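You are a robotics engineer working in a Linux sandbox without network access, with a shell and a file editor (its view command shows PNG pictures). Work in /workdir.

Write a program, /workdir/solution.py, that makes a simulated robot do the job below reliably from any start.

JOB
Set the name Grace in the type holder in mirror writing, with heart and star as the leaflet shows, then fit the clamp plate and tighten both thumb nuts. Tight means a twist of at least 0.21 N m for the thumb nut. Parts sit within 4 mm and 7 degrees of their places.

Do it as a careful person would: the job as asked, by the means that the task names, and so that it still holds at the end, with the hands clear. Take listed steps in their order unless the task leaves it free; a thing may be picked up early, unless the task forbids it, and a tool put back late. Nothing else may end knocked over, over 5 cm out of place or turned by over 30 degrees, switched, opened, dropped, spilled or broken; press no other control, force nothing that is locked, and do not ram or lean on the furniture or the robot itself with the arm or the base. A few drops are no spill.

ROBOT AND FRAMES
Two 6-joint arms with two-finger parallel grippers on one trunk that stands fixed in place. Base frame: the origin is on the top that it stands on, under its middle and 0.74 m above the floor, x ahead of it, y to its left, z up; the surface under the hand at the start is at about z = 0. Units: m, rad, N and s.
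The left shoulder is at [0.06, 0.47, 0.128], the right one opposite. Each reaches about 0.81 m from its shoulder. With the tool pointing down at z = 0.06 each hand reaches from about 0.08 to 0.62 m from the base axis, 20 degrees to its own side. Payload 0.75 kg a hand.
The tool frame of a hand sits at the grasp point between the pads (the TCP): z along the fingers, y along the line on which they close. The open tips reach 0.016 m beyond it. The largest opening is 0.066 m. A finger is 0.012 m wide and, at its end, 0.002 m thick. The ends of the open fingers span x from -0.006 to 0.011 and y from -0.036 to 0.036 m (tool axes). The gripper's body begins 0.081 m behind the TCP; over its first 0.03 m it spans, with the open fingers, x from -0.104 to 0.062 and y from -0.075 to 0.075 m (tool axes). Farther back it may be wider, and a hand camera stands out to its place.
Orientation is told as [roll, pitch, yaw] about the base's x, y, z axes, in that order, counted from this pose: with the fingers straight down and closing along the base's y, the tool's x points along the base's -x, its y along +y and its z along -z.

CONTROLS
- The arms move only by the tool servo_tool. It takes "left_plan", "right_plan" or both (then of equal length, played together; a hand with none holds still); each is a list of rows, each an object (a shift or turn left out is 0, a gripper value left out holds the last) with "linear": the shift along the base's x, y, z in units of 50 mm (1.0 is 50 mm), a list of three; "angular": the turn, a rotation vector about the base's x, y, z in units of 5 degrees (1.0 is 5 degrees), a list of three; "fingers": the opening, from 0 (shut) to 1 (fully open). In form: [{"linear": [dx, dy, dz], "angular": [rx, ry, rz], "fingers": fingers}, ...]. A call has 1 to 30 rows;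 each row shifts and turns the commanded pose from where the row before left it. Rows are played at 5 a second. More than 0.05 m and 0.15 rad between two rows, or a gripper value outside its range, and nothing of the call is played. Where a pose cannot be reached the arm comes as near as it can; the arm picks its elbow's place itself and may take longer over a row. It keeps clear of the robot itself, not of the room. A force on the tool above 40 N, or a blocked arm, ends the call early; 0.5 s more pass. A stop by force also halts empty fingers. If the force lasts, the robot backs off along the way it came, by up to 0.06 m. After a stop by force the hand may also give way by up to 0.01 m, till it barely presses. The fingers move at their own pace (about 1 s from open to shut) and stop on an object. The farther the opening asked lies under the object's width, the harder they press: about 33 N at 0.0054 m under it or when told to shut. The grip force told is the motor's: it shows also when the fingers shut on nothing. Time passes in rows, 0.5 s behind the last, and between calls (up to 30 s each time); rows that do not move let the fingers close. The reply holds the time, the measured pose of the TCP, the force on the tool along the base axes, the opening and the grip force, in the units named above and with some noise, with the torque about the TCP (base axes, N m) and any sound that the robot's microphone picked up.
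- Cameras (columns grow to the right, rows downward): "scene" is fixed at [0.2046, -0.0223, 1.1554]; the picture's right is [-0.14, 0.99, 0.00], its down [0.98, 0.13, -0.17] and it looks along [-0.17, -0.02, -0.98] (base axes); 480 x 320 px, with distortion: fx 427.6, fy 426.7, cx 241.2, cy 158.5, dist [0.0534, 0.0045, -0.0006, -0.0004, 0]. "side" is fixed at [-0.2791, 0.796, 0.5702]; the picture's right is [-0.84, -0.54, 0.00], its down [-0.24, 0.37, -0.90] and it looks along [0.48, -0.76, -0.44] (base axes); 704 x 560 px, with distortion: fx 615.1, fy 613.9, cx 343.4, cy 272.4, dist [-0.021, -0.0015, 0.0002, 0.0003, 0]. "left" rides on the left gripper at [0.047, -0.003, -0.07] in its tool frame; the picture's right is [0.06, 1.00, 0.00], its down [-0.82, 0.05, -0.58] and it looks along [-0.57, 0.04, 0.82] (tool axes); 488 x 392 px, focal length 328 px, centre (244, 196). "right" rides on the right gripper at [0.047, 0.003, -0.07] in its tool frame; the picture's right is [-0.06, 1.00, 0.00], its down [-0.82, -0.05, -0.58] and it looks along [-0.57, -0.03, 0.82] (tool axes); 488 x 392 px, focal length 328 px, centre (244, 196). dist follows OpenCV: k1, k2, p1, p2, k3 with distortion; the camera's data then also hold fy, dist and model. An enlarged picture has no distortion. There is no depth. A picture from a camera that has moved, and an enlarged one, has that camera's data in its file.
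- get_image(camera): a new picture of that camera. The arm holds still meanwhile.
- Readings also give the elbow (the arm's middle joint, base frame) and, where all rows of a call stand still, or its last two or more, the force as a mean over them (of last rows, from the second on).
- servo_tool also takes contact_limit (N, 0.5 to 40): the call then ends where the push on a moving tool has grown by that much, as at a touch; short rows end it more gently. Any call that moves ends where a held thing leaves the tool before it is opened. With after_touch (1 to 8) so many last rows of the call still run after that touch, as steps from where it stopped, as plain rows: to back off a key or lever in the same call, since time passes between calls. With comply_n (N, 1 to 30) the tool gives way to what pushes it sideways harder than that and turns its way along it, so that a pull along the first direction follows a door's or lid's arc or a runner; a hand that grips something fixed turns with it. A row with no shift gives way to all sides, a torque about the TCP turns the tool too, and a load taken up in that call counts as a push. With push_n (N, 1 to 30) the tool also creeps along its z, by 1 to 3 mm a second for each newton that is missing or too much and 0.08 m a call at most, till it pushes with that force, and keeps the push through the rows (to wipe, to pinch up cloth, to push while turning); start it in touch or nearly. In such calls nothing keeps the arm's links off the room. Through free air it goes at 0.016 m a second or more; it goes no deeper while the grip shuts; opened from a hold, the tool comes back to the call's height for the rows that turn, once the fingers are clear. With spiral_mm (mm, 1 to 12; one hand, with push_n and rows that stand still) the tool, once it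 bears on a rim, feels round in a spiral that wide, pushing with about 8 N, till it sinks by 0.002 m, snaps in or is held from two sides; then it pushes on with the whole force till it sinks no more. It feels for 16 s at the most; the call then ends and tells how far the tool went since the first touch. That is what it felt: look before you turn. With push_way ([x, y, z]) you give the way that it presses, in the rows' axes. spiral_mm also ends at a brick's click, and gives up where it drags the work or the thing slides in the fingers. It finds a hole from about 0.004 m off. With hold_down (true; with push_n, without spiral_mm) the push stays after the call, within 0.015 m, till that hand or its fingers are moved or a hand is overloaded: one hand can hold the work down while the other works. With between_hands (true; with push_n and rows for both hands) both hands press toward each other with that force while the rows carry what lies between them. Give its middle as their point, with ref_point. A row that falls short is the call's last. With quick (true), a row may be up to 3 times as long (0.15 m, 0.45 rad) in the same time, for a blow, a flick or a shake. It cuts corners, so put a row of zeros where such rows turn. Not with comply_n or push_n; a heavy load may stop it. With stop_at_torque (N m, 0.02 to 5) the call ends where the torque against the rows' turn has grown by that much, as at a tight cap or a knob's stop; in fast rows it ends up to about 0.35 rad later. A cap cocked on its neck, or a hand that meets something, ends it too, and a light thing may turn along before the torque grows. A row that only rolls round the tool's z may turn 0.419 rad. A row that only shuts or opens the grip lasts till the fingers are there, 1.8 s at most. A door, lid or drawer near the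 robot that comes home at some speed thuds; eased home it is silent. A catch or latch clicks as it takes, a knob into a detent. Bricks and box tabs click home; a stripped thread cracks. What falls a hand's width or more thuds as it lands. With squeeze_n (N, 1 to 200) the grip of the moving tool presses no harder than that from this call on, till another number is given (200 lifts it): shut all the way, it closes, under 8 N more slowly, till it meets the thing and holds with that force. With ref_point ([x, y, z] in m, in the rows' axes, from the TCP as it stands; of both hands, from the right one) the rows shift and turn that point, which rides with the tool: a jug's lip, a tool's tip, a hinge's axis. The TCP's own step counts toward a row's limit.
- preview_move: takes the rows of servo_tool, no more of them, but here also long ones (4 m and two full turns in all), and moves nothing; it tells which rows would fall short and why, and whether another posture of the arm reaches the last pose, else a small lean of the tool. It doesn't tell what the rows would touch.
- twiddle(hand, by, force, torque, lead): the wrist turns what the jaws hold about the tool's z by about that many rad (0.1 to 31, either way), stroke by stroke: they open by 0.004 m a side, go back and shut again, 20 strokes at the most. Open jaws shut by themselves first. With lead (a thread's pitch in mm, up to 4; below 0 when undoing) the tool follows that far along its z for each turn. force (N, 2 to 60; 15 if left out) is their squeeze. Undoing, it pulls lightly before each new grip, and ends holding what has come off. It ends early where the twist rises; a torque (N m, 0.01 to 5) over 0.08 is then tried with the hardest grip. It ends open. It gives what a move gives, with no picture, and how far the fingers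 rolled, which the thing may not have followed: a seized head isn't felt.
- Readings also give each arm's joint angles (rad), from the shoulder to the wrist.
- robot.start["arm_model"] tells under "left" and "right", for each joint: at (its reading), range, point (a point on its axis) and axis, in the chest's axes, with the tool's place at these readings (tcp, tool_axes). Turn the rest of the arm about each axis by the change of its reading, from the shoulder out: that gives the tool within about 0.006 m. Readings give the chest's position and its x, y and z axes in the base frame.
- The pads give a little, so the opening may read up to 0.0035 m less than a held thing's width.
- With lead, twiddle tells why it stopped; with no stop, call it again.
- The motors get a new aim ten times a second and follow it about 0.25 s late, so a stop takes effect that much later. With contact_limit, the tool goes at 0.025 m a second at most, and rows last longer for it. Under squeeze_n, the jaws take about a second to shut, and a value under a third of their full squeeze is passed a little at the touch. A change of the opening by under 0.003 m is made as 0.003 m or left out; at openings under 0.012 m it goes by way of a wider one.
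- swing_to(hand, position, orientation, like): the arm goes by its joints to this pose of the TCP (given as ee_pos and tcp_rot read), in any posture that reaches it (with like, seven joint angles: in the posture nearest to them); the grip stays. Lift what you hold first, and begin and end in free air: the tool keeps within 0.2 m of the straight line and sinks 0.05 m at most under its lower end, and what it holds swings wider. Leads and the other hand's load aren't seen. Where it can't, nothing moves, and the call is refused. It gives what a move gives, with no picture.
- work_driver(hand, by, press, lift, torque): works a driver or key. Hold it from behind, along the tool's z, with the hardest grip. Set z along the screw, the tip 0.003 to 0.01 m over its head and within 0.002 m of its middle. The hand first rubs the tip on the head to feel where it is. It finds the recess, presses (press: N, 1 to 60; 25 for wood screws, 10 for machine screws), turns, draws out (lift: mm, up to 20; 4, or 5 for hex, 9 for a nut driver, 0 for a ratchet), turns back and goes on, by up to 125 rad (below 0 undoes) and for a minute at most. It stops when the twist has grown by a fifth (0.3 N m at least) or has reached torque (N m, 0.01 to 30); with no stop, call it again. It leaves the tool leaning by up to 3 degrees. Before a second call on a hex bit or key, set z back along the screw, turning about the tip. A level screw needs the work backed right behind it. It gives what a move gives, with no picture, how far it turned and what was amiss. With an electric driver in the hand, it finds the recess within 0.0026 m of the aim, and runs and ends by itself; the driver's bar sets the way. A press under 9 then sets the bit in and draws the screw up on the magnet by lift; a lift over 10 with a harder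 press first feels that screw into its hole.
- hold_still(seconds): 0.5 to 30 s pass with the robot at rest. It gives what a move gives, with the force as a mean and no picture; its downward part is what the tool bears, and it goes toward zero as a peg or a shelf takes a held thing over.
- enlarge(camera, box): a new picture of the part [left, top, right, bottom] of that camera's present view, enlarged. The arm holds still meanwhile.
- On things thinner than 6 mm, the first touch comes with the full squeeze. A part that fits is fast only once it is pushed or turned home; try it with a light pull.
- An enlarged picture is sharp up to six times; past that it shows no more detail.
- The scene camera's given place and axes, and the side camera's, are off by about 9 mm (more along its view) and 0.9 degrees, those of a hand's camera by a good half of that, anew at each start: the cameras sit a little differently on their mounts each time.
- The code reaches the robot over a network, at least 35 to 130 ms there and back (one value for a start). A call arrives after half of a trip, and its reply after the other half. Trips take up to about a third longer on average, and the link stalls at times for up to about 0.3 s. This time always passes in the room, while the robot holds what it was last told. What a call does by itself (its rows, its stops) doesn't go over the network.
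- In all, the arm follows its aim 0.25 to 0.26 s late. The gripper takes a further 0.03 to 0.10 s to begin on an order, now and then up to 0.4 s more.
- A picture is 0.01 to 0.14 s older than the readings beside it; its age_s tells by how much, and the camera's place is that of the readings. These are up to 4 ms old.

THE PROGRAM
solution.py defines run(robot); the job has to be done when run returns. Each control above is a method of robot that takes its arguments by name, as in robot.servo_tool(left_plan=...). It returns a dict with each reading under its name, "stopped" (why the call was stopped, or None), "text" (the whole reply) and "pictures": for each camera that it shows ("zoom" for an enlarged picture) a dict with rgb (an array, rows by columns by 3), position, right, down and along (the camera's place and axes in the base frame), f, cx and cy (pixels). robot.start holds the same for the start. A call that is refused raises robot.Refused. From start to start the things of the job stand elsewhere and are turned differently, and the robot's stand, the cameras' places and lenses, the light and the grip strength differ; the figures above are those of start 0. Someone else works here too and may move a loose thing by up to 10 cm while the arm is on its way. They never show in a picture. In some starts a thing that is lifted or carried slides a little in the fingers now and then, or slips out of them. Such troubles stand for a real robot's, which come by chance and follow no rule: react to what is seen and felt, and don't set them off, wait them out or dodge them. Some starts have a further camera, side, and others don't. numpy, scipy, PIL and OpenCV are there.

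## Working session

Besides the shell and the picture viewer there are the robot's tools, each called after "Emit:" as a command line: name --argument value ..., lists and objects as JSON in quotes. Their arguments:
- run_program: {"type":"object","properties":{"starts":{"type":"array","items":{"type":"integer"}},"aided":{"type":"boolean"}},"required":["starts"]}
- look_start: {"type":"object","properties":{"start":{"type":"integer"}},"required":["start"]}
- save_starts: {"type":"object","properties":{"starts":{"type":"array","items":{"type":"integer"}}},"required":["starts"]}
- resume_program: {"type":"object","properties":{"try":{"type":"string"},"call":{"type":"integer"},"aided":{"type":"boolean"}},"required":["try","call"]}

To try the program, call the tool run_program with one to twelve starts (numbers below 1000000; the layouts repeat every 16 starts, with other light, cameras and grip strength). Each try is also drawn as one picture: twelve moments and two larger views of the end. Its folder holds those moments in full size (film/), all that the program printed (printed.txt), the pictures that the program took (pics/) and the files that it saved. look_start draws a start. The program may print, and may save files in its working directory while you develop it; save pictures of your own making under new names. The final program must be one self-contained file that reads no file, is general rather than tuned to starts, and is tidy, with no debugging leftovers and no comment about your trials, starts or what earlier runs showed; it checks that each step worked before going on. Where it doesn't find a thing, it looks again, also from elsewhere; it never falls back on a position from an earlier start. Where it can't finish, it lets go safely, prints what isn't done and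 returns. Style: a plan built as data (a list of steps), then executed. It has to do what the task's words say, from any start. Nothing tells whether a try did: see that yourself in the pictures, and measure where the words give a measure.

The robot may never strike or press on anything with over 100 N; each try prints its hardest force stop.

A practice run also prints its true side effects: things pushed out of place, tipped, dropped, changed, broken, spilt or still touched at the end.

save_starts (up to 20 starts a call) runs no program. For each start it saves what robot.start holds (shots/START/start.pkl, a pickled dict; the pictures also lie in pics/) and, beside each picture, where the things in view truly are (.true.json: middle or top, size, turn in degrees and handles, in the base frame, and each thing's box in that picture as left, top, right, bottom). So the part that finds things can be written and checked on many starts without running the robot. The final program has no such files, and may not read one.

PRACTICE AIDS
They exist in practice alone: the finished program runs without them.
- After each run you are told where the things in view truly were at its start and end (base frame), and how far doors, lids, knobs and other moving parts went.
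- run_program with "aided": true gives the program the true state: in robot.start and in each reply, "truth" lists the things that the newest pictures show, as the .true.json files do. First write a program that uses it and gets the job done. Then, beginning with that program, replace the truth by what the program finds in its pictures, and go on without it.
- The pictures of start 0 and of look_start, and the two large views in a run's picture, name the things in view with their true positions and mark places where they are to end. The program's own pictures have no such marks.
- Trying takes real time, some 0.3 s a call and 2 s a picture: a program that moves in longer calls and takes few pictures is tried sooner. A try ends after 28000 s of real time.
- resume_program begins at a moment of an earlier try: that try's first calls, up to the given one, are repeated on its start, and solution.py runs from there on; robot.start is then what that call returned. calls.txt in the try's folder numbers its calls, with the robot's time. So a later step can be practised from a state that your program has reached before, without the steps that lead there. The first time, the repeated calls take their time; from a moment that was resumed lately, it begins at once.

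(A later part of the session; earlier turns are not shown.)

View /workdir/tmp/scenes0.png

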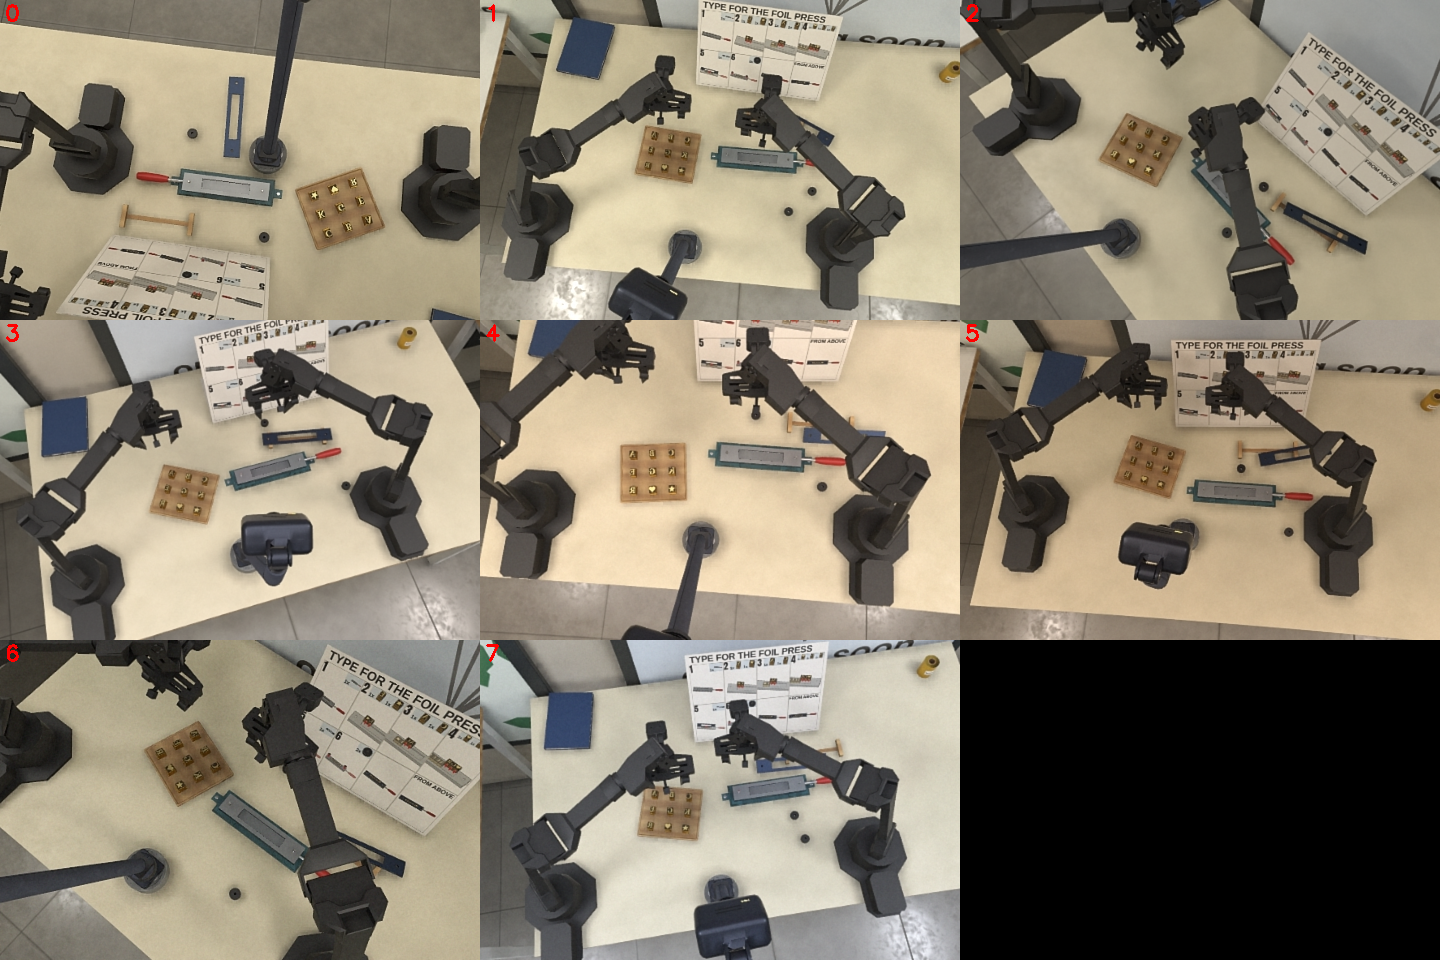

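View /workdir/tmp/scenes1.png

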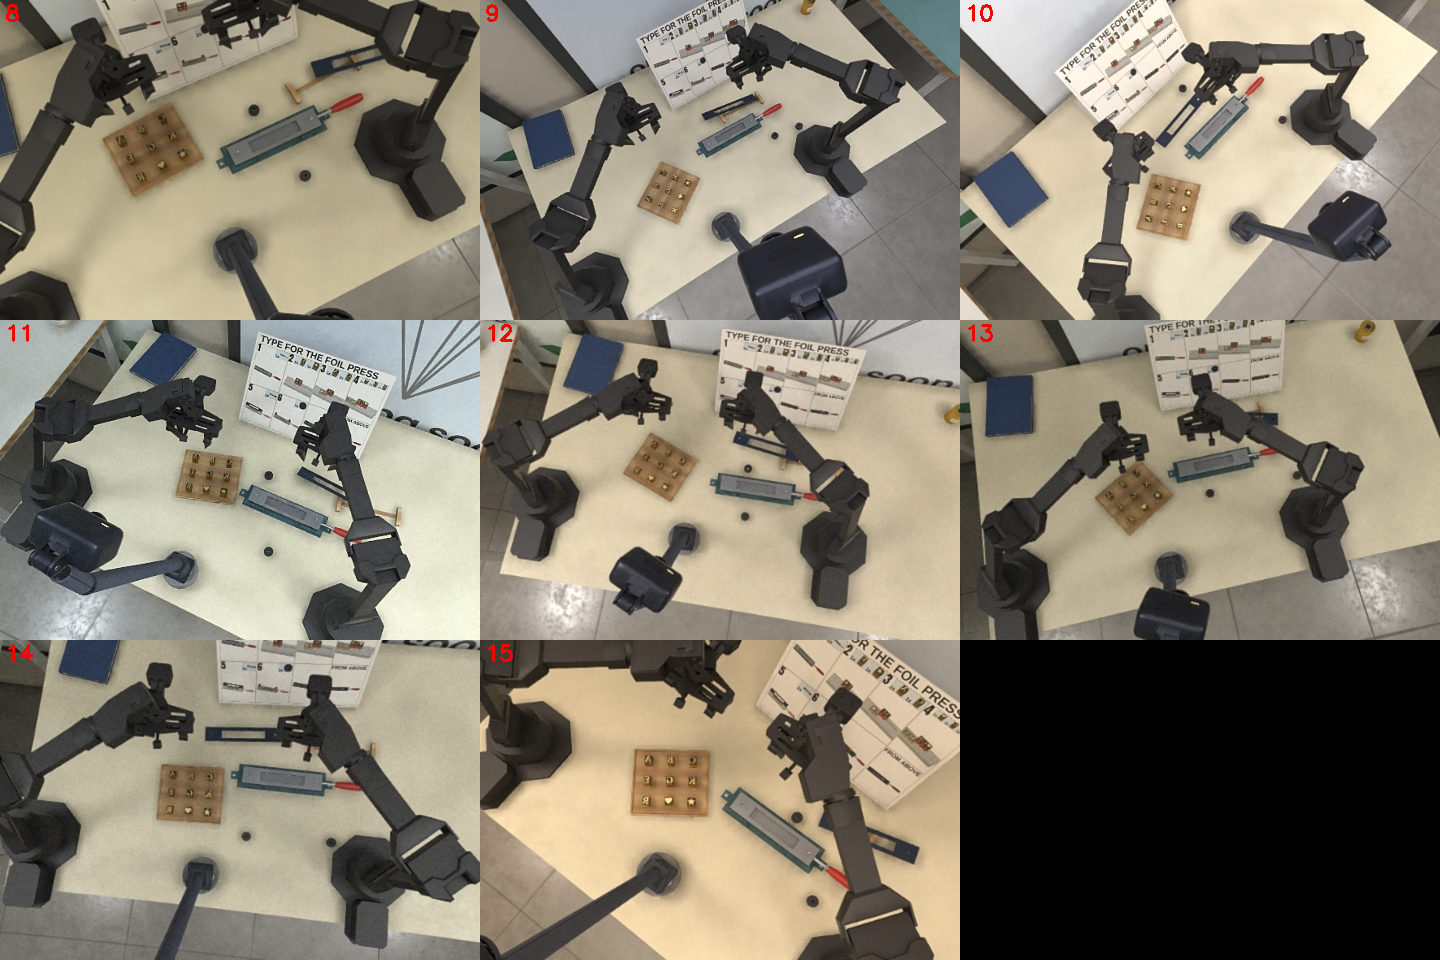

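```bash
cd /workdir; python3 -c "
import json,glob
for s in range(16):
    T={}
    for f in glob.glob(f'shots/{s}/pics/*.true.json'):
        for t in json.load(open(f))['things']:
            T[(t['name'],tuple(t['centre']))]=t
    print('---',s)
    for k in sorted(T):
        t=T[k]
        if t['name'] in('notebook','foil reel'): continue
        if 'type' in t['name'] and t['name'] not in ('type case','type holder') and s>1: continue
        print('  ',t['name'],t['centre'],t['size'],t['yaw'],t['tilt'],t['foot_top_z'],{a:b for a,b in t.items() if a not in ('name','centre','size','yaw','tilt','foot_top_z','box')})
"
cat > solution.py <<'E'
import numpy as np, cv2
def run(robot):
    print(robot.start.get('truth'))
    r=robot.enlarge(camera='scene', box=[210,0,370,107])
    print(r['text']); print({k:(v if k!='rgb' else v.shape) for k,v in r['pictures']['zoom'].items()})
    r=robot.enlarge(camera='scene', box=[210,10,300,70])
    r=robot.enlarge(camera='scene', box=[275,10,365,70])
    r=robot.enlarge(camera='scene', box=[210,50,300,110])
    r=robot.enlarge(camera='scene', box=[275,50,365,110])
    r=robot.enlarge(camera='scene', box=[145,105,235,185])
    print(r['text']); print({k:(v if k!='rgb' else v.shape) for k,v in r['pictures']['zoom'].items()})
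    r=robot.enlarge(camera='scene', box=[220,130,360,200])
    print(r['text']); print({k:(v if k!='rgb' else v.shape) for k,v in r['pictures']['zoom'].items()})
E
```

```text
--- 0
   clamp plate [-0.099, -0.104, 0.003] [0.231, 0.044, 0.005] 4.0 0 [0.0, 0.005] {}
   heart type [0.07, 0.184, 0.017] [0.02, 0.026, 0.023] -61.0 0 [0.005, 0.028] {}
   leaflet [0.361, -0.172, 0.133] [0.42, 0.193, 0.265] -91.0 0 [0.0, 0.265] {}
   letter a type [0.139, 0.279, 0.017] [0.019, 0.026, 0.023] -67.0 0 [0.005, 0.028] {}
   letter b type [0.163, 0.23, 0.017] [0.016, 0.026, 0.023] -61.0 0 [0.005, 0.028] {}
   letter c type [0.187, 0.18, 0.017] [0.017, 0.026, 0.023] -64.0 0 [0.005, 0.028] {}
   letter e type [0.092, 0.256, 0.017] [0.015, 0.026, 0.023] -67.0 0 [0.005, 0.028] {}
   letter g type [0.117, 0.207, 0.017] [0.018, 0.026, 0.023] -61.0 0 [0.005, 0.028] {}
   letter r type [0.046, 0.234, 0.017] [0.017, 0.026, 0.023] -67.0 0 [0.005, 0.028] {}
   plate rest [0.21, -0.27, 0.007] [0.192, 0.06, 0.014] -90.0 0 [0.0, 0.014] {}
   star type [0.094, 0.135, 0.017] [0.02, 0.026, 0.023] -64.0 0 [0.005, 0.028] {}
   thumb nut [-0.035, -0.212, 0.008] [0.028, 0.028, 0.016] -129.0 0 [0.0, 0.016] {}
   thumb nut [0.219, 0.017, 0.008] [0.028, 0.028, 0.016] -115.0 0 [0.0, 0.016] {}
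   type case [0.117, 0.207, 0.004] [0.19, 0.17, 0.008] -64.0 0 [0.0, 0.008] {}
--- 1
   clamp plate [0.43, -0.334, 0.016] [0.231, 0.044, 0.005] 63.0 0 [0.014, 0.019] {}
   heart type [0.241, 0.094, 0.017] [0.02, 0.026, 0.023] -91.0 0 [0.005, 0.028] {}
   leaflet [0.632, -0.19, 0.133] [0.42, 0.193, 0.265] -94.0 0 [0.0, 0.265] {}
   letter a type [0.349, 0.141, 0.017] [0.019, 0.026, 0.023] -97.0 0 [0.005, 0.028] {}
   letter b type [0.345, 0.086, 0.017] [0.016, 0.026, 0.023] -91.0 0 [0.005, 0.028] {}
   letter c type [0.341, 0.031, 0.017] [0.017, 0.026, 0.023] -94.0 0 [0.005, 0.028] {}
   letter e type [0.297, 0.145, 0.017] [0.015, 0.026, 0.023] -97.0 0 [0.005, 0.028] {}
   letter g type [0.293, 0.09, 0.017] [0.018, 0.026, 0.023] -91.0 0 [0.005, 0.028] {}
   letter k type [0.289, 0.035, 0.017] [0.019, 0.026, 0.023] -94.0 0 [0.005, 0.028] {}
   letter r type [0.246, 0.149, 0.017] [0.017, 0.026, 0.023] -97.0 0 [0.005, 0.028] {}
   plate rest [0.432, -0.247, 0.007] [0.192, 0.06, 0.014] -97.0 0 [0.0, 0.014] {}
   star type [0.237, 0.039, 0.017] [0.02, 0.026, 0.023] -94.0 0 [0.005, 0.028] {}
   thumb nut [0.137, -0.309, 0.008] [0.028, 0.028, 0.016] -105.0 0 [0.0, 0.016] {}
   thumb nut [0.209, -0.381, 0.008] [0.028, 0.028, 0.016] 22.0 0 [0.0, 0.016] {}
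   type case [0.293, 0.09, 0.004] [0.19, 0.17, 0.008] -94.0 0 [0.0, 0.008] {}
   type holder [0.3, -0.263, 0.024] [0.356, 0.048, 0.036] -90.0 0 [0.006, 0.042] {}
--- 2
   clamp plate [0.436, -0.331, 0.011] [0.231, 0.044, 0.005] -69.0 25 [0.0, 0.023] {}
   leaflet [0.628, -0.167, 0.133] [0.42, 0.193, 0.265] -86.0 0 [0.0, 0.265] {}
   plate rest [0.409, -0.288, 0.007] [0.192, 0.06, 0.014] -78.0 0 [0.0, 0.014] {}
   thumb nut [0.225, -0.171, 0.008] [0.028, 0.028, 0.016] 163.0 0 [0.0, 0.016] {}
   thumb nut [0.39, -0.143, 0.008] [0.028, 0.028, 0.016] 34.0 0 [0.0, 0.016] {}
   type case [0.199, 0.176, 0.004] [0.19, 0.17, 0.008] -66.0 0 [0.0, 0.008] {}
   type holder [0.3, -0.163, 0.024] [0.356, 0.048, 0.036] -90.0 0 [0.006, 0.042] {}
--- 3
   clamp plate [0.339, -0.271, 0.017] [0.231, 0.044, 0.005] -101.0 0 [0.014, 0.019] {}
   leaflet [0.569, -0.225, 0.133] [0.42, 0.193, 0.265] -90.0 0 [0.0, 0.265] {}
   plate rest [0.339, -0.271, 0.007] [0.192, 0.06, 0.014] -101.0 0 [0.0, 0.014] {}
   thumb nut [0.131, -0.365, 0.008] [0.028, 0.028, 0.016] 163.0 0 [0.0, 0.016] {}
   thumb nut [0.423, -0.184, 0.008] [0.028, 0.028, 0.016] 30.0 0 [0.0, 0.016] {}
   type case [0.25, 0.135, 0.004] [0.19, 0.17, 0.008] -118.0 0 [0.0, 0.008] {}
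   type holder [0.25, -0.213, 0.024] [0.356, 0.048, 0.036] -90.0 0 [0.006, 0.042] {}
--- 4
   clamp plate [0.327, -0.387, 0.011] [0.231, 0.044, 0.005] -89.0 25 [0.0, 0.023] {}
   leaflet [0.579, -0.151, 0.133] [0.42, 0.193, 0.265] -86.0 0 [0.0, 0.265] {}
   plate rest [0.36, -0.32, 0.007] [0.192, 0.06, 0.014] -90.0 0 [0.0, 0.014] {}
   thumb nut [0.176, -0.331, 0.008] [0.028, 0.028, 0.016] -6.0 0 [0.0, 0.016] {}
   thumb nut [0.374, -0.129, 0.008] [0.028, 0.028, 0.016] 11.0 0 [0.0, 0.016] {}
   type case [0.181, 0.154, 0.004] [0.19, 0.17, 0.008] -83.0 0 [0.0, 0.008] {}
   type holder [0.25, -0.213, 0.024] [0.356, 0.048, 0.036] -90.0 0 [0.006, 0.042] {}
--- 5
   clamp plate [0.291, -0.335, 0.016] [0.231, 0.044, 0.005] -76.0 0 [0.014, 0.019] {}
   leaflet [0.474, -0.148, 0.133] [0.42, 0.193, 0.265] -86.0 0 [0.0, 0.265] {}
   plate rest [0.302, -0.249, 0.007] [0.192, 0.06, 0.014] -87.0 0 [0.0, 0.014] {}
   thumb nut [0.038, -0.32, 0.008] [0.028, 0.028, 0.016] -103.0 0 [0.0, 0.016] {}
   thumb nut [0.231, -0.166, 0.008] [0.028, 0.028, 0.016] -53.0 0 [0.0, 0.016] {}
   type case [0.22, 0.126, 0.004] [0.19, 0.17, 0.008] -103.0 0 [0.0, 0.008] {}
   type holder [0.15, -0.213, 0.024] [0.356, 0.048, 0.036] -90.0 0 [0.006, 0.042] {}
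--- 6
   clamp plate [0.354, -0.367, 0.016] [0.231, 0.044, 0.005] 103.0 17 [0.0, 0.032] {}
   leaflet [0.566, -0.262, 0.133] [0.42, 0.193, 0.265] -86.0 0 [0.0, 0.265] {}
   plate rest [0.333, -0.337, 0.007] [0.192, 0.06, 0.014] -97.0 0 [0.0, 0.014] {}
   thumb nut [0.086, -0.197, 0.008] [0.028, 0.028, 0.016] 130.0 0 [0.0, 0.016] {}
   thumb nut [0.424, -0.107, 0.008] [0.028, 0.028, 0.016] 77.0 0 [0.0, 0.016] {}
   type case [0.281, 0.114, 0.004] [0.19, 0.17, 0.008] -111.0 0 [0.0, 0.008] {}
   type holder [0.25, -0.213, 0.024] [0.356, 0.048, 0.036] -90.0 0 [0.006, 0.042] {}
--- 7
   clamp plate [0.379, -0.292, 0.011] [0.231, 0.044, 0.005] 87.0 25 [0.0, 0.023] {}
   leaflet [0.592, -0.203, 0.133] [0.42, 0.193, 0.265] -93.0 0 [0.0, 0.265] {}
   plate rest [0.41, -0.37, 0.007] [0.192, 0.06, 0.014] -90.0 0 [0.0, 0.014] {}
   thumb nut [0.123, -0.281, 0.008] [0.028, 0.028, 0.016] -15.0 0 [0.0, 0.016] {}
   thumb nut [0.203, -0.265, 0.008] [0.028, 0.028, 0.016] 57.0 0 [0.0, 0.016] {}
   type case [0.275, 0.121, 0.004] [0.19, 0.17, 0.008] -104.0 0 [0.0, 0.008] {}
   type holder [0.3, -0.263, 0.024] [0.356, 0.048, 0.036] -90.0 0 [0.006, 0.042] {}
--- 8
   clamp plate [0.295, -0.481, 0.016] [0.231, 0.044, 0.005] -99.0 0 [0.014, 0.019] {}
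   leaflet [0.515, -0.171, 0.133] [0.42, 0.193, 0.265] -91.0 0 [0.0, 0.265] {}
   plate rest [0.291, -0.386, 0.007] [0.192, 0.06, 0.014] -86.0 0 [0.0, 0.014] {}
   thumb nut [0.085, -0.224, 0.008] [0.028, 0.028, 0.016] -33.0 0 [0.0, 0.016] {}
   thumb nut [0.285, -0.187, 0.008] [0.028, 0.028, 0.016] 20.0 0 [0.0, 0.016] {}
   type case [0.303, 0.075, 0.004] [0.19, 0.17, 0.008] -86.0 0 [0.0, 0.008] {}
   type holder [0.2, -0.263, 0.024] [0.356, 0.048, 0.036] -90.0 0 [0.006, 0.042] {}
--- 9
   clamp plate [0.405, -0.259, 0.011] [0.231, 0.044, 0.005] -97.0 25 [0.0, 0.023] {}
   leaflet [0.619, -0.259, 0.133] [0.42, 0.193, 0.265] -87.0 0 [0.0, 0.265] {}
   plate rest [0.383, -0.3, 0.007] [0.192, 0.06, 0.014] -92.0 0 [0.0, 0.014] {}
   thumb nut [0.188, -0.453, 0.008] [0.028, 0.028, 0.016] -53.0 0 [0.0, 0.016] {}
   thumb nut [0.203, -0.348, 0.008] [0.028, 0.028, 0.016] 120.0 0 [0.0, 0.016] {}
   type case [0.218, 0.115, 0.004] [0.19, 0.17, 0.008] -54.0 0 [0.0, 0.008] {}
   type holder [0.3, -0.263, 0.024] [0.356, 0.048, 0.036] -90.0 0 [0.006, 0.042] {}
--- 10
   clamp plate [0.41, -0.135, 0.003] [0.231, 0.044, 0.005] -85.0 0 [0.0, 0.005] {}
   leaflet [0.641, -0.137, 0.133] [0.42, 0.193, 0.265] -89.0 0 [0.0, 0.265] {}
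   plate rest [0.41, -0.37, 0.007] [0.192, 0.06, 0.014] -90.0 0 [0.0, 0.014] {}
   thumb nut [0.148, -0.37, 0.008] [0.028, 0.028, 0.016] -171.0 0 [0.0, 0.016] {}
   thumb nut [0.485, -0.223, 0.008] [0.028, 0.028, 0.016] -71.0 0 [0.0, 0.016] {}
   type case [0.227, 0.113, 0.004] [0.19, 0.17, 0.008] -61.0 0 [0.0, 0.008] {}
   type holder [0.3, -0.263, 0.024] [0.356, 0.048, 0.036] -90.0 0 [0.006, 0.042] {}
--- 11
   clamp plate [0.431, -0.305, 0.011] [0.231, 0.044, 0.005] -96.0 25 [0.0, 0.023] {}
   leaflet [0.641, -0.137, 0.133] [0.42, 0.193, 0.265] -88.0 0 [0.0, 0.265] {}
   plate rest [0.41, -0.431, 0.007] [0.192, 0.06, 0.014] -79.0 0 [0.0, 0.014] {}
   thumb nut [0.157, -0.206, 0.008] [0.028, 0.028, 0.016] 173.0 0 [0.0, 0.016] {}
   thumb nut [0.385, -0.109, 0.008] [0.028, 0.028, 0.016] 176.0 0 [0.0, 0.016] {}
   type case [0.304, 0.061, 0.004] [0.19, 0.17, 0.008] -74.0 0 [0.0, 0.008] {}
   type holder [0.3, -0.263, 0.024] [0.356, 0.048, 0.036] -90.0 0 [0.006, 0.042] {}
--- 12
   clamp plate [0.349, -0.218, 0.012] [0.231, 0.044, 0.005] 80.0 5 [0.0, 0.023] {}
   leaflet [0.544, -0.234, 0.133] [0.42, 0.193, 0.265] -91.0 0 [0.0, 0.265] {}
   plate rest [0.31, -0.37, 0.007] [0.192, 0.06, 0.014] -90.0 0 [0.0, 0.014] {}
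   thumb nut [0.103, -0.179, 0.008] [0.028, 0.028, 0.016] -106.0 0 [0.0, 0.016] {}
   thumb nut [0.263, -0.166, 0.008] [0.028, 0.028, 0.016] -64.0 0 [0.0, 0.016] {}
   type case [0.225, 0.123, 0.004] [0.19, 0.17, 0.008] -112.0 0 [0.0, 0.008] {}
   type holder [0.2, -0.263, 0.024] [0.356, 0.048, 0.036] -90.0 0 [0.006, 0.042] {}
--- 13
   clamp plate [0.433, -0.333, 0.016] [0.231, 0.044, 0.005] 76.0 0 [0.014, 0.019] {}
   leaflet [0.614, -0.282, 0.133] [0.42, 0.193, 0.265] -92.0 0 [0.0, 0.265] {}
   plate rest [0.454, -0.314, 0.007] [0.192, 0.06, 0.014] -91.0 0 [0.0, 0.014] {}
   thumb nut [0.204, -0.456, 0.008] [0.028, 0.028, 0.016] 60.0 0 [0.0, 0.016] {}
   thumb nut [0.207, -0.167, 0.008] [0.028, 0.028, 0.016] 159.0 0 [0.0, 0.016] {}
   type case [0.25, 0.071, 0.004] [0.19, 0.17, 0.008] -59.0 0 [0.0, 0.008] {}
   type holder [0.3, -0.263, 0.024] [0.356, 0.048, 0.036] -90.0 0 [0.006, 0.042] {}
--- 14
   clamp plate [0.427, -0.072, 0.003] [0.231, 0.044, 0.005] 95.0 0 [0.0, 0.005] {}
   leaflet [0.627, -0.191, 0.133] [0.42, 0.193, 0.265] -86.0 0 [0.0, 0.265] {}
   plate rest [0.41, -0.37, 0.007] [0.192, 0.06, 0.014] -90.0 0 [0.0, 0.014] {}
   thumb nut [0.122, -0.114, 0.008] [0.028, 0.028, 0.016] -29.0 0 [0.0, 0.016] {}
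   thumb nut [0.132, -0.359, 0.008] [0.028, 0.028, 0.016] 171.0 0 [0.0, 0.016] {}
   type case [0.228, 0.063, 0.004] [0.19, 0.17, 0.008] -88.0 0 [0.0, 0.008] {}
   type holder [0.3, -0.263, 0.024] [0.356, 0.048, 0.036] -90.0 0 [0.006, 0.042] {}
--- 15
   clamp plate [0.371, -0.339, 0.016] [0.231, 0.044, 0.005] -77.0 6 [0.0, 0.031] {}
   leaflet [0.567, -0.14, 0.133] [0.42, 0.193, 0.265] -94.0 0 [0.0, 0.265] {}
   plate rest [0.38, -0.262, 0.007] [0.192, 0.06, 0.014] -97.0 0 [0.0, 0.014] {}
   thumb nut [0.168, -0.321, 0.008] [0.028, 0.028, 0.016] 164.0 0 [0.0, 0.016] {}
   thumb nut [0.308, -0.179, 0.008] [0.028, 0.028, 0.016] 97.0 0 [0.0, 0.016] {}
   type case [0.191, 0.122, 0.004] [0.19, 0.17, 0.008] -54.0 0 [0.0, 0.008] {}
   type holder [0.25, -0.213, 0.024] [0.356, 0.048, 0.036] -90.0 0 [0.006, 0.042] {}
```

```bash
cd /workdir; cat solution.py; ls runs
```

```text
import numpy as np, cv2
def run(robot):
    print(robot.start.get('truth'))
    r=robot.enlarge(camera='scene', box=[210,0,370,107])
    print(r['text']); print({k:(v if k!='rgb' else v.shape) for k,v in r['pictures']['zoom'].items()})
    r=robot.enlarge(camera='scene', box=[210,10,300,70])
    r=robot.enlarge(camera='scene', box=[275,10,365,70])
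    r=robot.enlarge(camera='scene', box=[210,50,300,110])
    r=robot.enlarge(camera='scene', box=[275,50,365,110])
    r=robot.enlarge(camera='scene', box=[145,105,235,185])
    print(r['text']); print({k:(v if k!='rgb' else v.shape) for k,v in r['pictures']['zoom'].items()})
    r=robot.enlarge(camera='scene', box=[220,130,360,200])
    print(r['text']); print({k:(v if k!='rgb' else v.shape) for k,v in r['pictures']['zoom'].items()})
002_start1
```

Emit:
run_program --starts '[1]' --aided true

```text
start 1: the program ran to its end; ended at 1 s after 7 calls; force stops 0; side effects: none; picture: runs/003_start1/film.png
truly, at the start (base frame, m): star type middle [0.237, 0.039, 0.017], turned -94.0 degrees; letter e type middle [0.297, 0.145, 0.017], turned -97.0 degrees; letter c type middle [0.341, 0.031, 0.017], turned -94.0 degrees; letter a type middle [0.349, 0.141, 0.017], turned -97.0 degrees; letter r type middle [0.246, 0.149, 0.017], turned -97.0 degrees; letter g type middle [0.293, 0.09, 0.017], turned -91.0 degrees; heart type middle [0.241, 0.094, 0.017], turned -91.0 degrees; clamp plate middle [0.43, -0.334, 0.016], turned 63.0 degrees; thumb nut middle [0.209, -0.381, 0.008], turned 22.0 degrees; thumb nut middle [0.137, -0.309, 0.008], turned -105.0 degrees; letter b type middle [0.345, 0.086, 0.017], turned -91.0 degrees; letter k type middle [0.289, 0.035, 0.017], turned -94.0 degrees; type case middle [0.293, 0.09, 0.004], turned -94.0 degrees; type holder middle [0.3, -0.263, 0.024], turned -90.0 degrees; plate rest middle [0.432, -0.247, 0.007], turned -97.0 degrees; leaflet middle [0.632, -0.19, 0.133], turned -94.0 degrees
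truly, at the end (base frame, m): star type middle [0.237, 0.039, 0.017], turned -94.0 degrees; letter e type middle [0.297, 0.145, 0.017], turned -97.0 degrees; letter c type middle [0.341, 0.031, 0.017], turned -94.0 degrees; letter a type middle [0.349, 0.141, 0.017], turned -97.0 degrees; letter r type middle [0.246, 0.149, 0.017], turned -97.0 degrees; letter g type middle [0.293, 0.09, 0.017], turned -91.0 degrees; heart type middle [0.241, 0.094, 0.017], turned -91.0 degrees; clamp plate middle [0.43, -0.334, 0.016], turned 63.0 degrees; thumb nut middle [0.209, -0.381, 0.008], turned 22.0 degrees; thumb nut middle [0.137, -0.309, 0.008], turned -105.0 degrees; letter b type middle [0.345, 0.086, 0.017], turned -91.0 degrees; letter k type middle [0.289, 0.035, 0.017], turned -94.0 degrees; type case middle [0.293, 0.09, 0.004], turned -94.0 degrees; type holder middle [0.3, -0.263, 0.024], turned -90.0 degrees; plate rest middle [0.432, -0.247, 0.007], turned -97.0 degrees; leaflet middle [0.632, -0.19, 0.133], turned -94.0 degrees
_z': [0.005, 0.028]}, {'name': 'letter g type', 'centre': [0.293, 0.09, 0.017], 'size': [0.018, 0.026, 0.023], 'yaw': -91.0, 'tilt': 0, 'foot_top_z': [0.005, 0.028]}, {'name': 'heart type', 'centre': [0.241, 0.094, 0.017], 'size': [0.02, 0.026, 0.023], 'yaw': -91.0, 'tilt': 0, 'foot_top_z': [0.005, 0.028]}, {'name': 'clamp plate', 'centre': [0.43, -0.334, 0.016], 'size': [0.231, 0.044, 0.005], 'yaw': 63.0, 'tilt': 0, 'foot_top_z': [0.014, 0.019]}, {'name': 'thumb nut', 'centre': [0.209, -0.381, 0.008], 'size': [0.028, 0.028, 0.016], 'yaw': 22.0, 'tilt': 0, 'foot_top_z': [0.0, 0.016]}, {'name': 'thumb nut', 'centre': [0.137, -0.309, 0.008], 'size': [0.028, 0.028, 0.016], 'yaw': -105.0, 'tilt': 0, 'foot_top_z': [0.0, 0.016]}, {'name': 'letter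 b type', 'centre': [0.345, 0.086, 0.017], 'size': [0.016, 0.026, 0.023], 'yaw': -91.0, 'tilt': 0, 'foot_top_z': [0.005, 0.028]}, {'name': 'letter k type', 'centre': [0.289, 0.035, 0.017], 'size': [0.019, 0.026, 0.023], 'yaw': -94.0, 'tilt': 0, 'foot_top_z': [0.005, 0.028]}, {'name': 'type case', 'centre': [0.293, 0.09, 0.004], 'size': [0.19, 0.17, 0.008], 'yaw': -94.0, 'tilt': 0, 'foot_top_z': [0.0, 0.008]}, {'name': 'type holder', 'centre': [0.3, -0.263, 0.024], 'size': [0.356, 0.048, 0.036], 'yaw': -90.0, 'tilt': 0, 'foot_top_z': [0.006, 0.042]}, {'name': 'plate rest', 'centre': [0.432, -0.247, 0.007], 'size': [0.192, 0.06, 0.014], 'yaw': -97.0, 'tilt': 0, 'foot_top_z': [0.0, 0.014]}, {'name': 'leaflet', 'centre': [0.632, -0.19, 0.133], 'size': [0.42, 0.193, 0.265], 'yaw': -94.0, 'tilt': 0, 'foot_top_z': [0.0, 0.265]}]
3.01 times; it has an f, cx and cy of its own
{'position': array([-0.0724, -0.1219,  1.3372]), 'right': array([ 0.0787, -0.9969,  0.    ]), 'down': array([-0.9561, -0.0755, -0.2832]), 'along': array([ 0.2823,  0.0223, -0.9591]), 'f': 1287.7, 'cx': 93.9, 'cy': 474.4, 'age_s': 0.037, 'rgb': (320, 480, 3)}
3.99 times; it has an f, cx and cy of its own
{'position': array([-0.0724, -0.1219,  1.3372]), 'right': array([ 0.0787, -0.9969,  0.    ]), 'down': array([-0.9561, -0.0755, -0.2832]), 'along': array([ 0.2823,  0.0223, -0.9591]), 'f': 1707.8, 'cx': 443.8, 'cy': 213.9, 'age_s': 0.044, 'rgb': (320, 480, 3)}
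3.44 times; it has an f, cx and cy of its own
{'position': array([-0.0724, -0.1219,  1.3372]), 'right': array([ 0.0787, -0.9969,  0.    ]), 'down': array([-0.9561, -0.0755, -0.2832]), 'along': array([ 0.2823,  0.0223, -0.9591]), 'f': 1470.2, 'cx': 72.8, 'cy': 137.5, 'age_s': 0.014, 'rgb': (320, 480, 3)}
```

```bash
cd /workdir; ls -R runs/003_start1; cat runs/003_start1/calls.txt; python3 -c "
import cv2,glob,numpy as np
f=sorted(glob.glob('runs/003_start1/pics/*zoom*.png'));print(f)
im=[cv2.imread(x) for x in f]
g=np.vstack([np.hstack(im[1:3]),np.hstack(im[3:5]),np.hstack(im[5:7])])
cv2.imwrite('tmp/a.png',cv2.resize(g,None,fx=1.5,fy=1.5,interpolation=cv2.INTER_CUBIC))
"
```

```text
runs/003_start1:
calls.txt
film
film.png
pics
printed.txt
solution.py

runs/003_start1/film:
00_0s.png
01_0s.png
02_0s.png
03_0s.png
04_0s.png
05_0s.png
06_1s.png
07_1s.png
08_1s.png
09_1s.png
10_1s.png
11_1s.png

runs/003_start1/pics:
000_left.json
000_left.png
000_right.json
000_right.png
000_scene.json
000_scene.png
000_side.json
000_side.png
001_zoom.json
001_zoom.png
002_zoom.json
002_zoom.png
003_zoom.json
003_zoom.png
004_zoom.json
004_zoom.png
005_zoom.json
005_zoom.png
006_zoom.json
006_zoom.png
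007_zoom.json
007_zoom.png
1 0.1 s enlarge
2 0.1 s enlarge
3 0.2 s enlarge
4 0.3 s enlarge
5 0.3 s enlarge
6 0.4 s enlarge
7 0.5 s enlarge
['runs/003_start1/pics/001_zoom.png', 'runs/003_start1/pics/002_zoom.png', 'runs/003_start1/pics/003_zoom.png', 'runs/003_start1/pics/004_zoom.png', 'runs/003_start1/pics/005_zoom.png', 'runs/003_start1/pics/006_zoom.png', 'runs/003_start1/pics/007_zoom.png']
```

View /workdir/tmp/a.png

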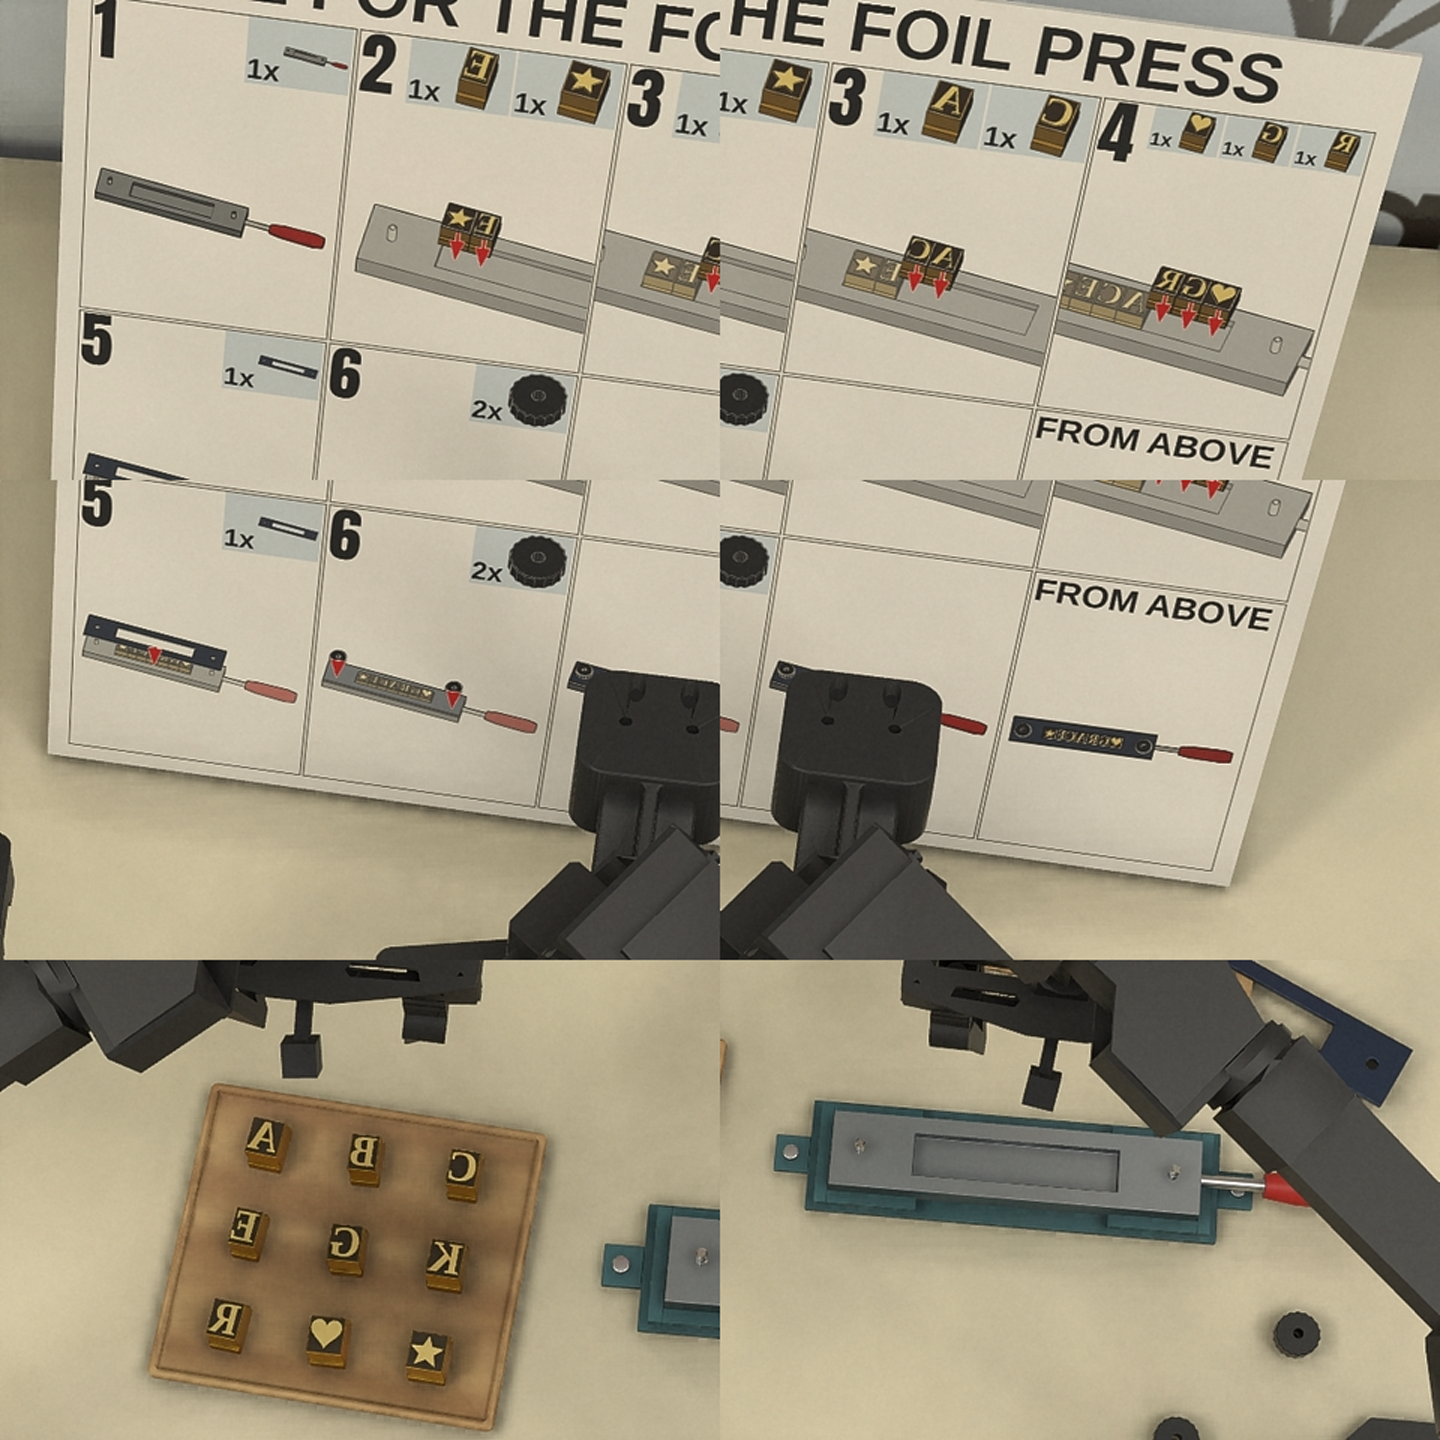

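View /workdir/runs/003_start1/film.png

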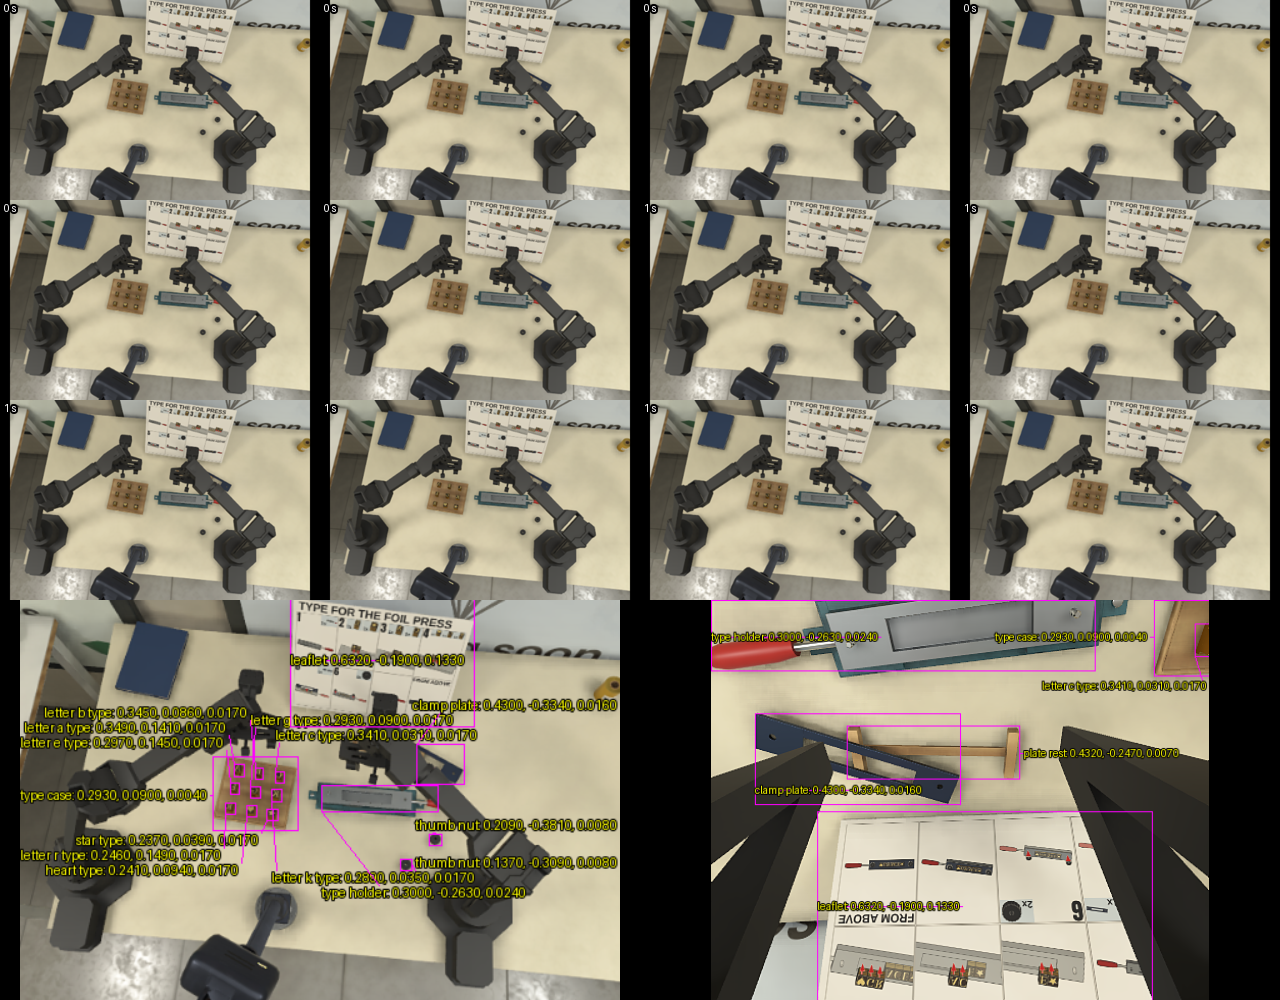

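```bash
cd /workdir; mkdir -p dev
cat > dev/base.py <<'E'
import numpy as np, cv2, pickle, os
from scipy.spatial.transform import Rotation as Rot
R0=np.diag([-1.,1,-1])
def rpy(a): return Rot.from_euler('xyz',a).as_matrix()@R0
class Log:
    def __init__(s,robot):
        s.r=robot; s.log=[('start',{},s.strip(robot.start))]; s.last=robot.start; s.start=robot.start; s.Refused=robot.Refused; s.n=0
    def strip(s,r):
        d=dict(r); d['pictures']={c:{k:v for k,v in p.items() if k!='rgb'} for c,p in r.get('pictures',{}).items()}; return d
    def __getattr__(s,name):
        def f(**k):
            r=getattr(s.r,name)(**k); s.log.append((name,k,s.strip(r)))
            if 'left_ee_pos' in r: s.last=r
            return r
        return f
    def save(s): pickle.dump(s.log,open('log.pkl','wb'))
def pose(r,h): return np.array(r[h+'_ee_pos']),rpy(r[h+'_tcp_rot'])
def rows(dp,dR,step=0.03,astep=0.14,fingers=None,n=None):
    rv=Rot.from_matrix(dR).as_rotvec()
    n=n or max(1,int(np.ceil(max(np.linalg.norm(dp)/step,np.linalg.norm(rv)/astep))))
    row={'linear':list(map(float,dp/n/0.05)),'angular':list(map(float,np.degrees(rv)/n/5))}
    if fingers is not None: row['fingers']=fingers
    return [dict(row) for _ in range(n)]
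E
cat > dev/e1.py <<'E'
def run(robot):
    rb=Log(robot)
    cmd={h:pose(robot.start,h) for h in('left','right')}
    def go(h,p,a,**k):
        p=np.array(p,float);R=rpy(np.radians(a))
        r=rb.servo_tool(**{h+'_plan':rows(p-cmd[h][0],R@cmd[h][1].T,fingers=k.pop('fingers',None))},**k)
        cmd[h]=(p,R)
        q,Q=pose(r,h)
        print(h,p,a,'err mm',np.round((q-p)*1e3,1),'deg',np.round(np.degrees(Rot.from_matrix(Q@R.T).as_rotvec()),2),r[h+'_ft_force'],r['stopped'],list(r['pictures']),r['time'])
        return r
    r=go('right',[0.3,-0.2,0.2],[0,0,0]); print(r['text'])
    r=go('right',[0.32,-0.2,0.12],[0,0,0]); rb.get_image(camera='right')
    r=go('right',[0.3,-0.2,0.12],[0,0,90]); rb.get_image(camera='right')
    r=go('right',[0.3,-0.13,0.07],[0,0,90]); r=rb.get_image(camera='right'); print(r['text'])
    for i in range(6): go('right',[0.3+0.001*(i+1),-0.13,0.07],[0,0,90])
    for i in range(8): go('right',[0.306-0.001*(i+1),-0.13,0.07],[0,0,90])
    for i in range(6): go('right',[0.298,-0.13,0.07+0.001*(i+1)],[0,0,90])
    for i in range(6): go('right',[0.298,-0.13+0.001*(i+1),0.076],[0,0,90])
    r=go('right',[0.3,-0.3,0.2],[0,0,0])
    r=go('left',[0.32,0.09,0.13],[0,0,0]); rb.get_image(camera='left')
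    r=go('left',[0.293,0.09,0.055],[0,0,0]); rb.get_image(camera='left');rb.enlarge(camera='left',box=[170,20,320,140])
    r=go('left',[0.293,0.09,0.055],[0,0,-90]); rb.get_image(camera='left');rb.enlarge(camera='left',box=[170,20,320,140])
    r=go('left',[0.293,0.09,0.1],[0,0,-90],fingers=0.3); rb.get_image(camera='left')
    r=go('left',[0.293,0.09,0.1],[0,0,-90],fingers=0.0); rb.get_image(camera='left')
    rb.save()
E
cat dev/base.py dev/e1.py > solution.py
```

```text
(no output)
```

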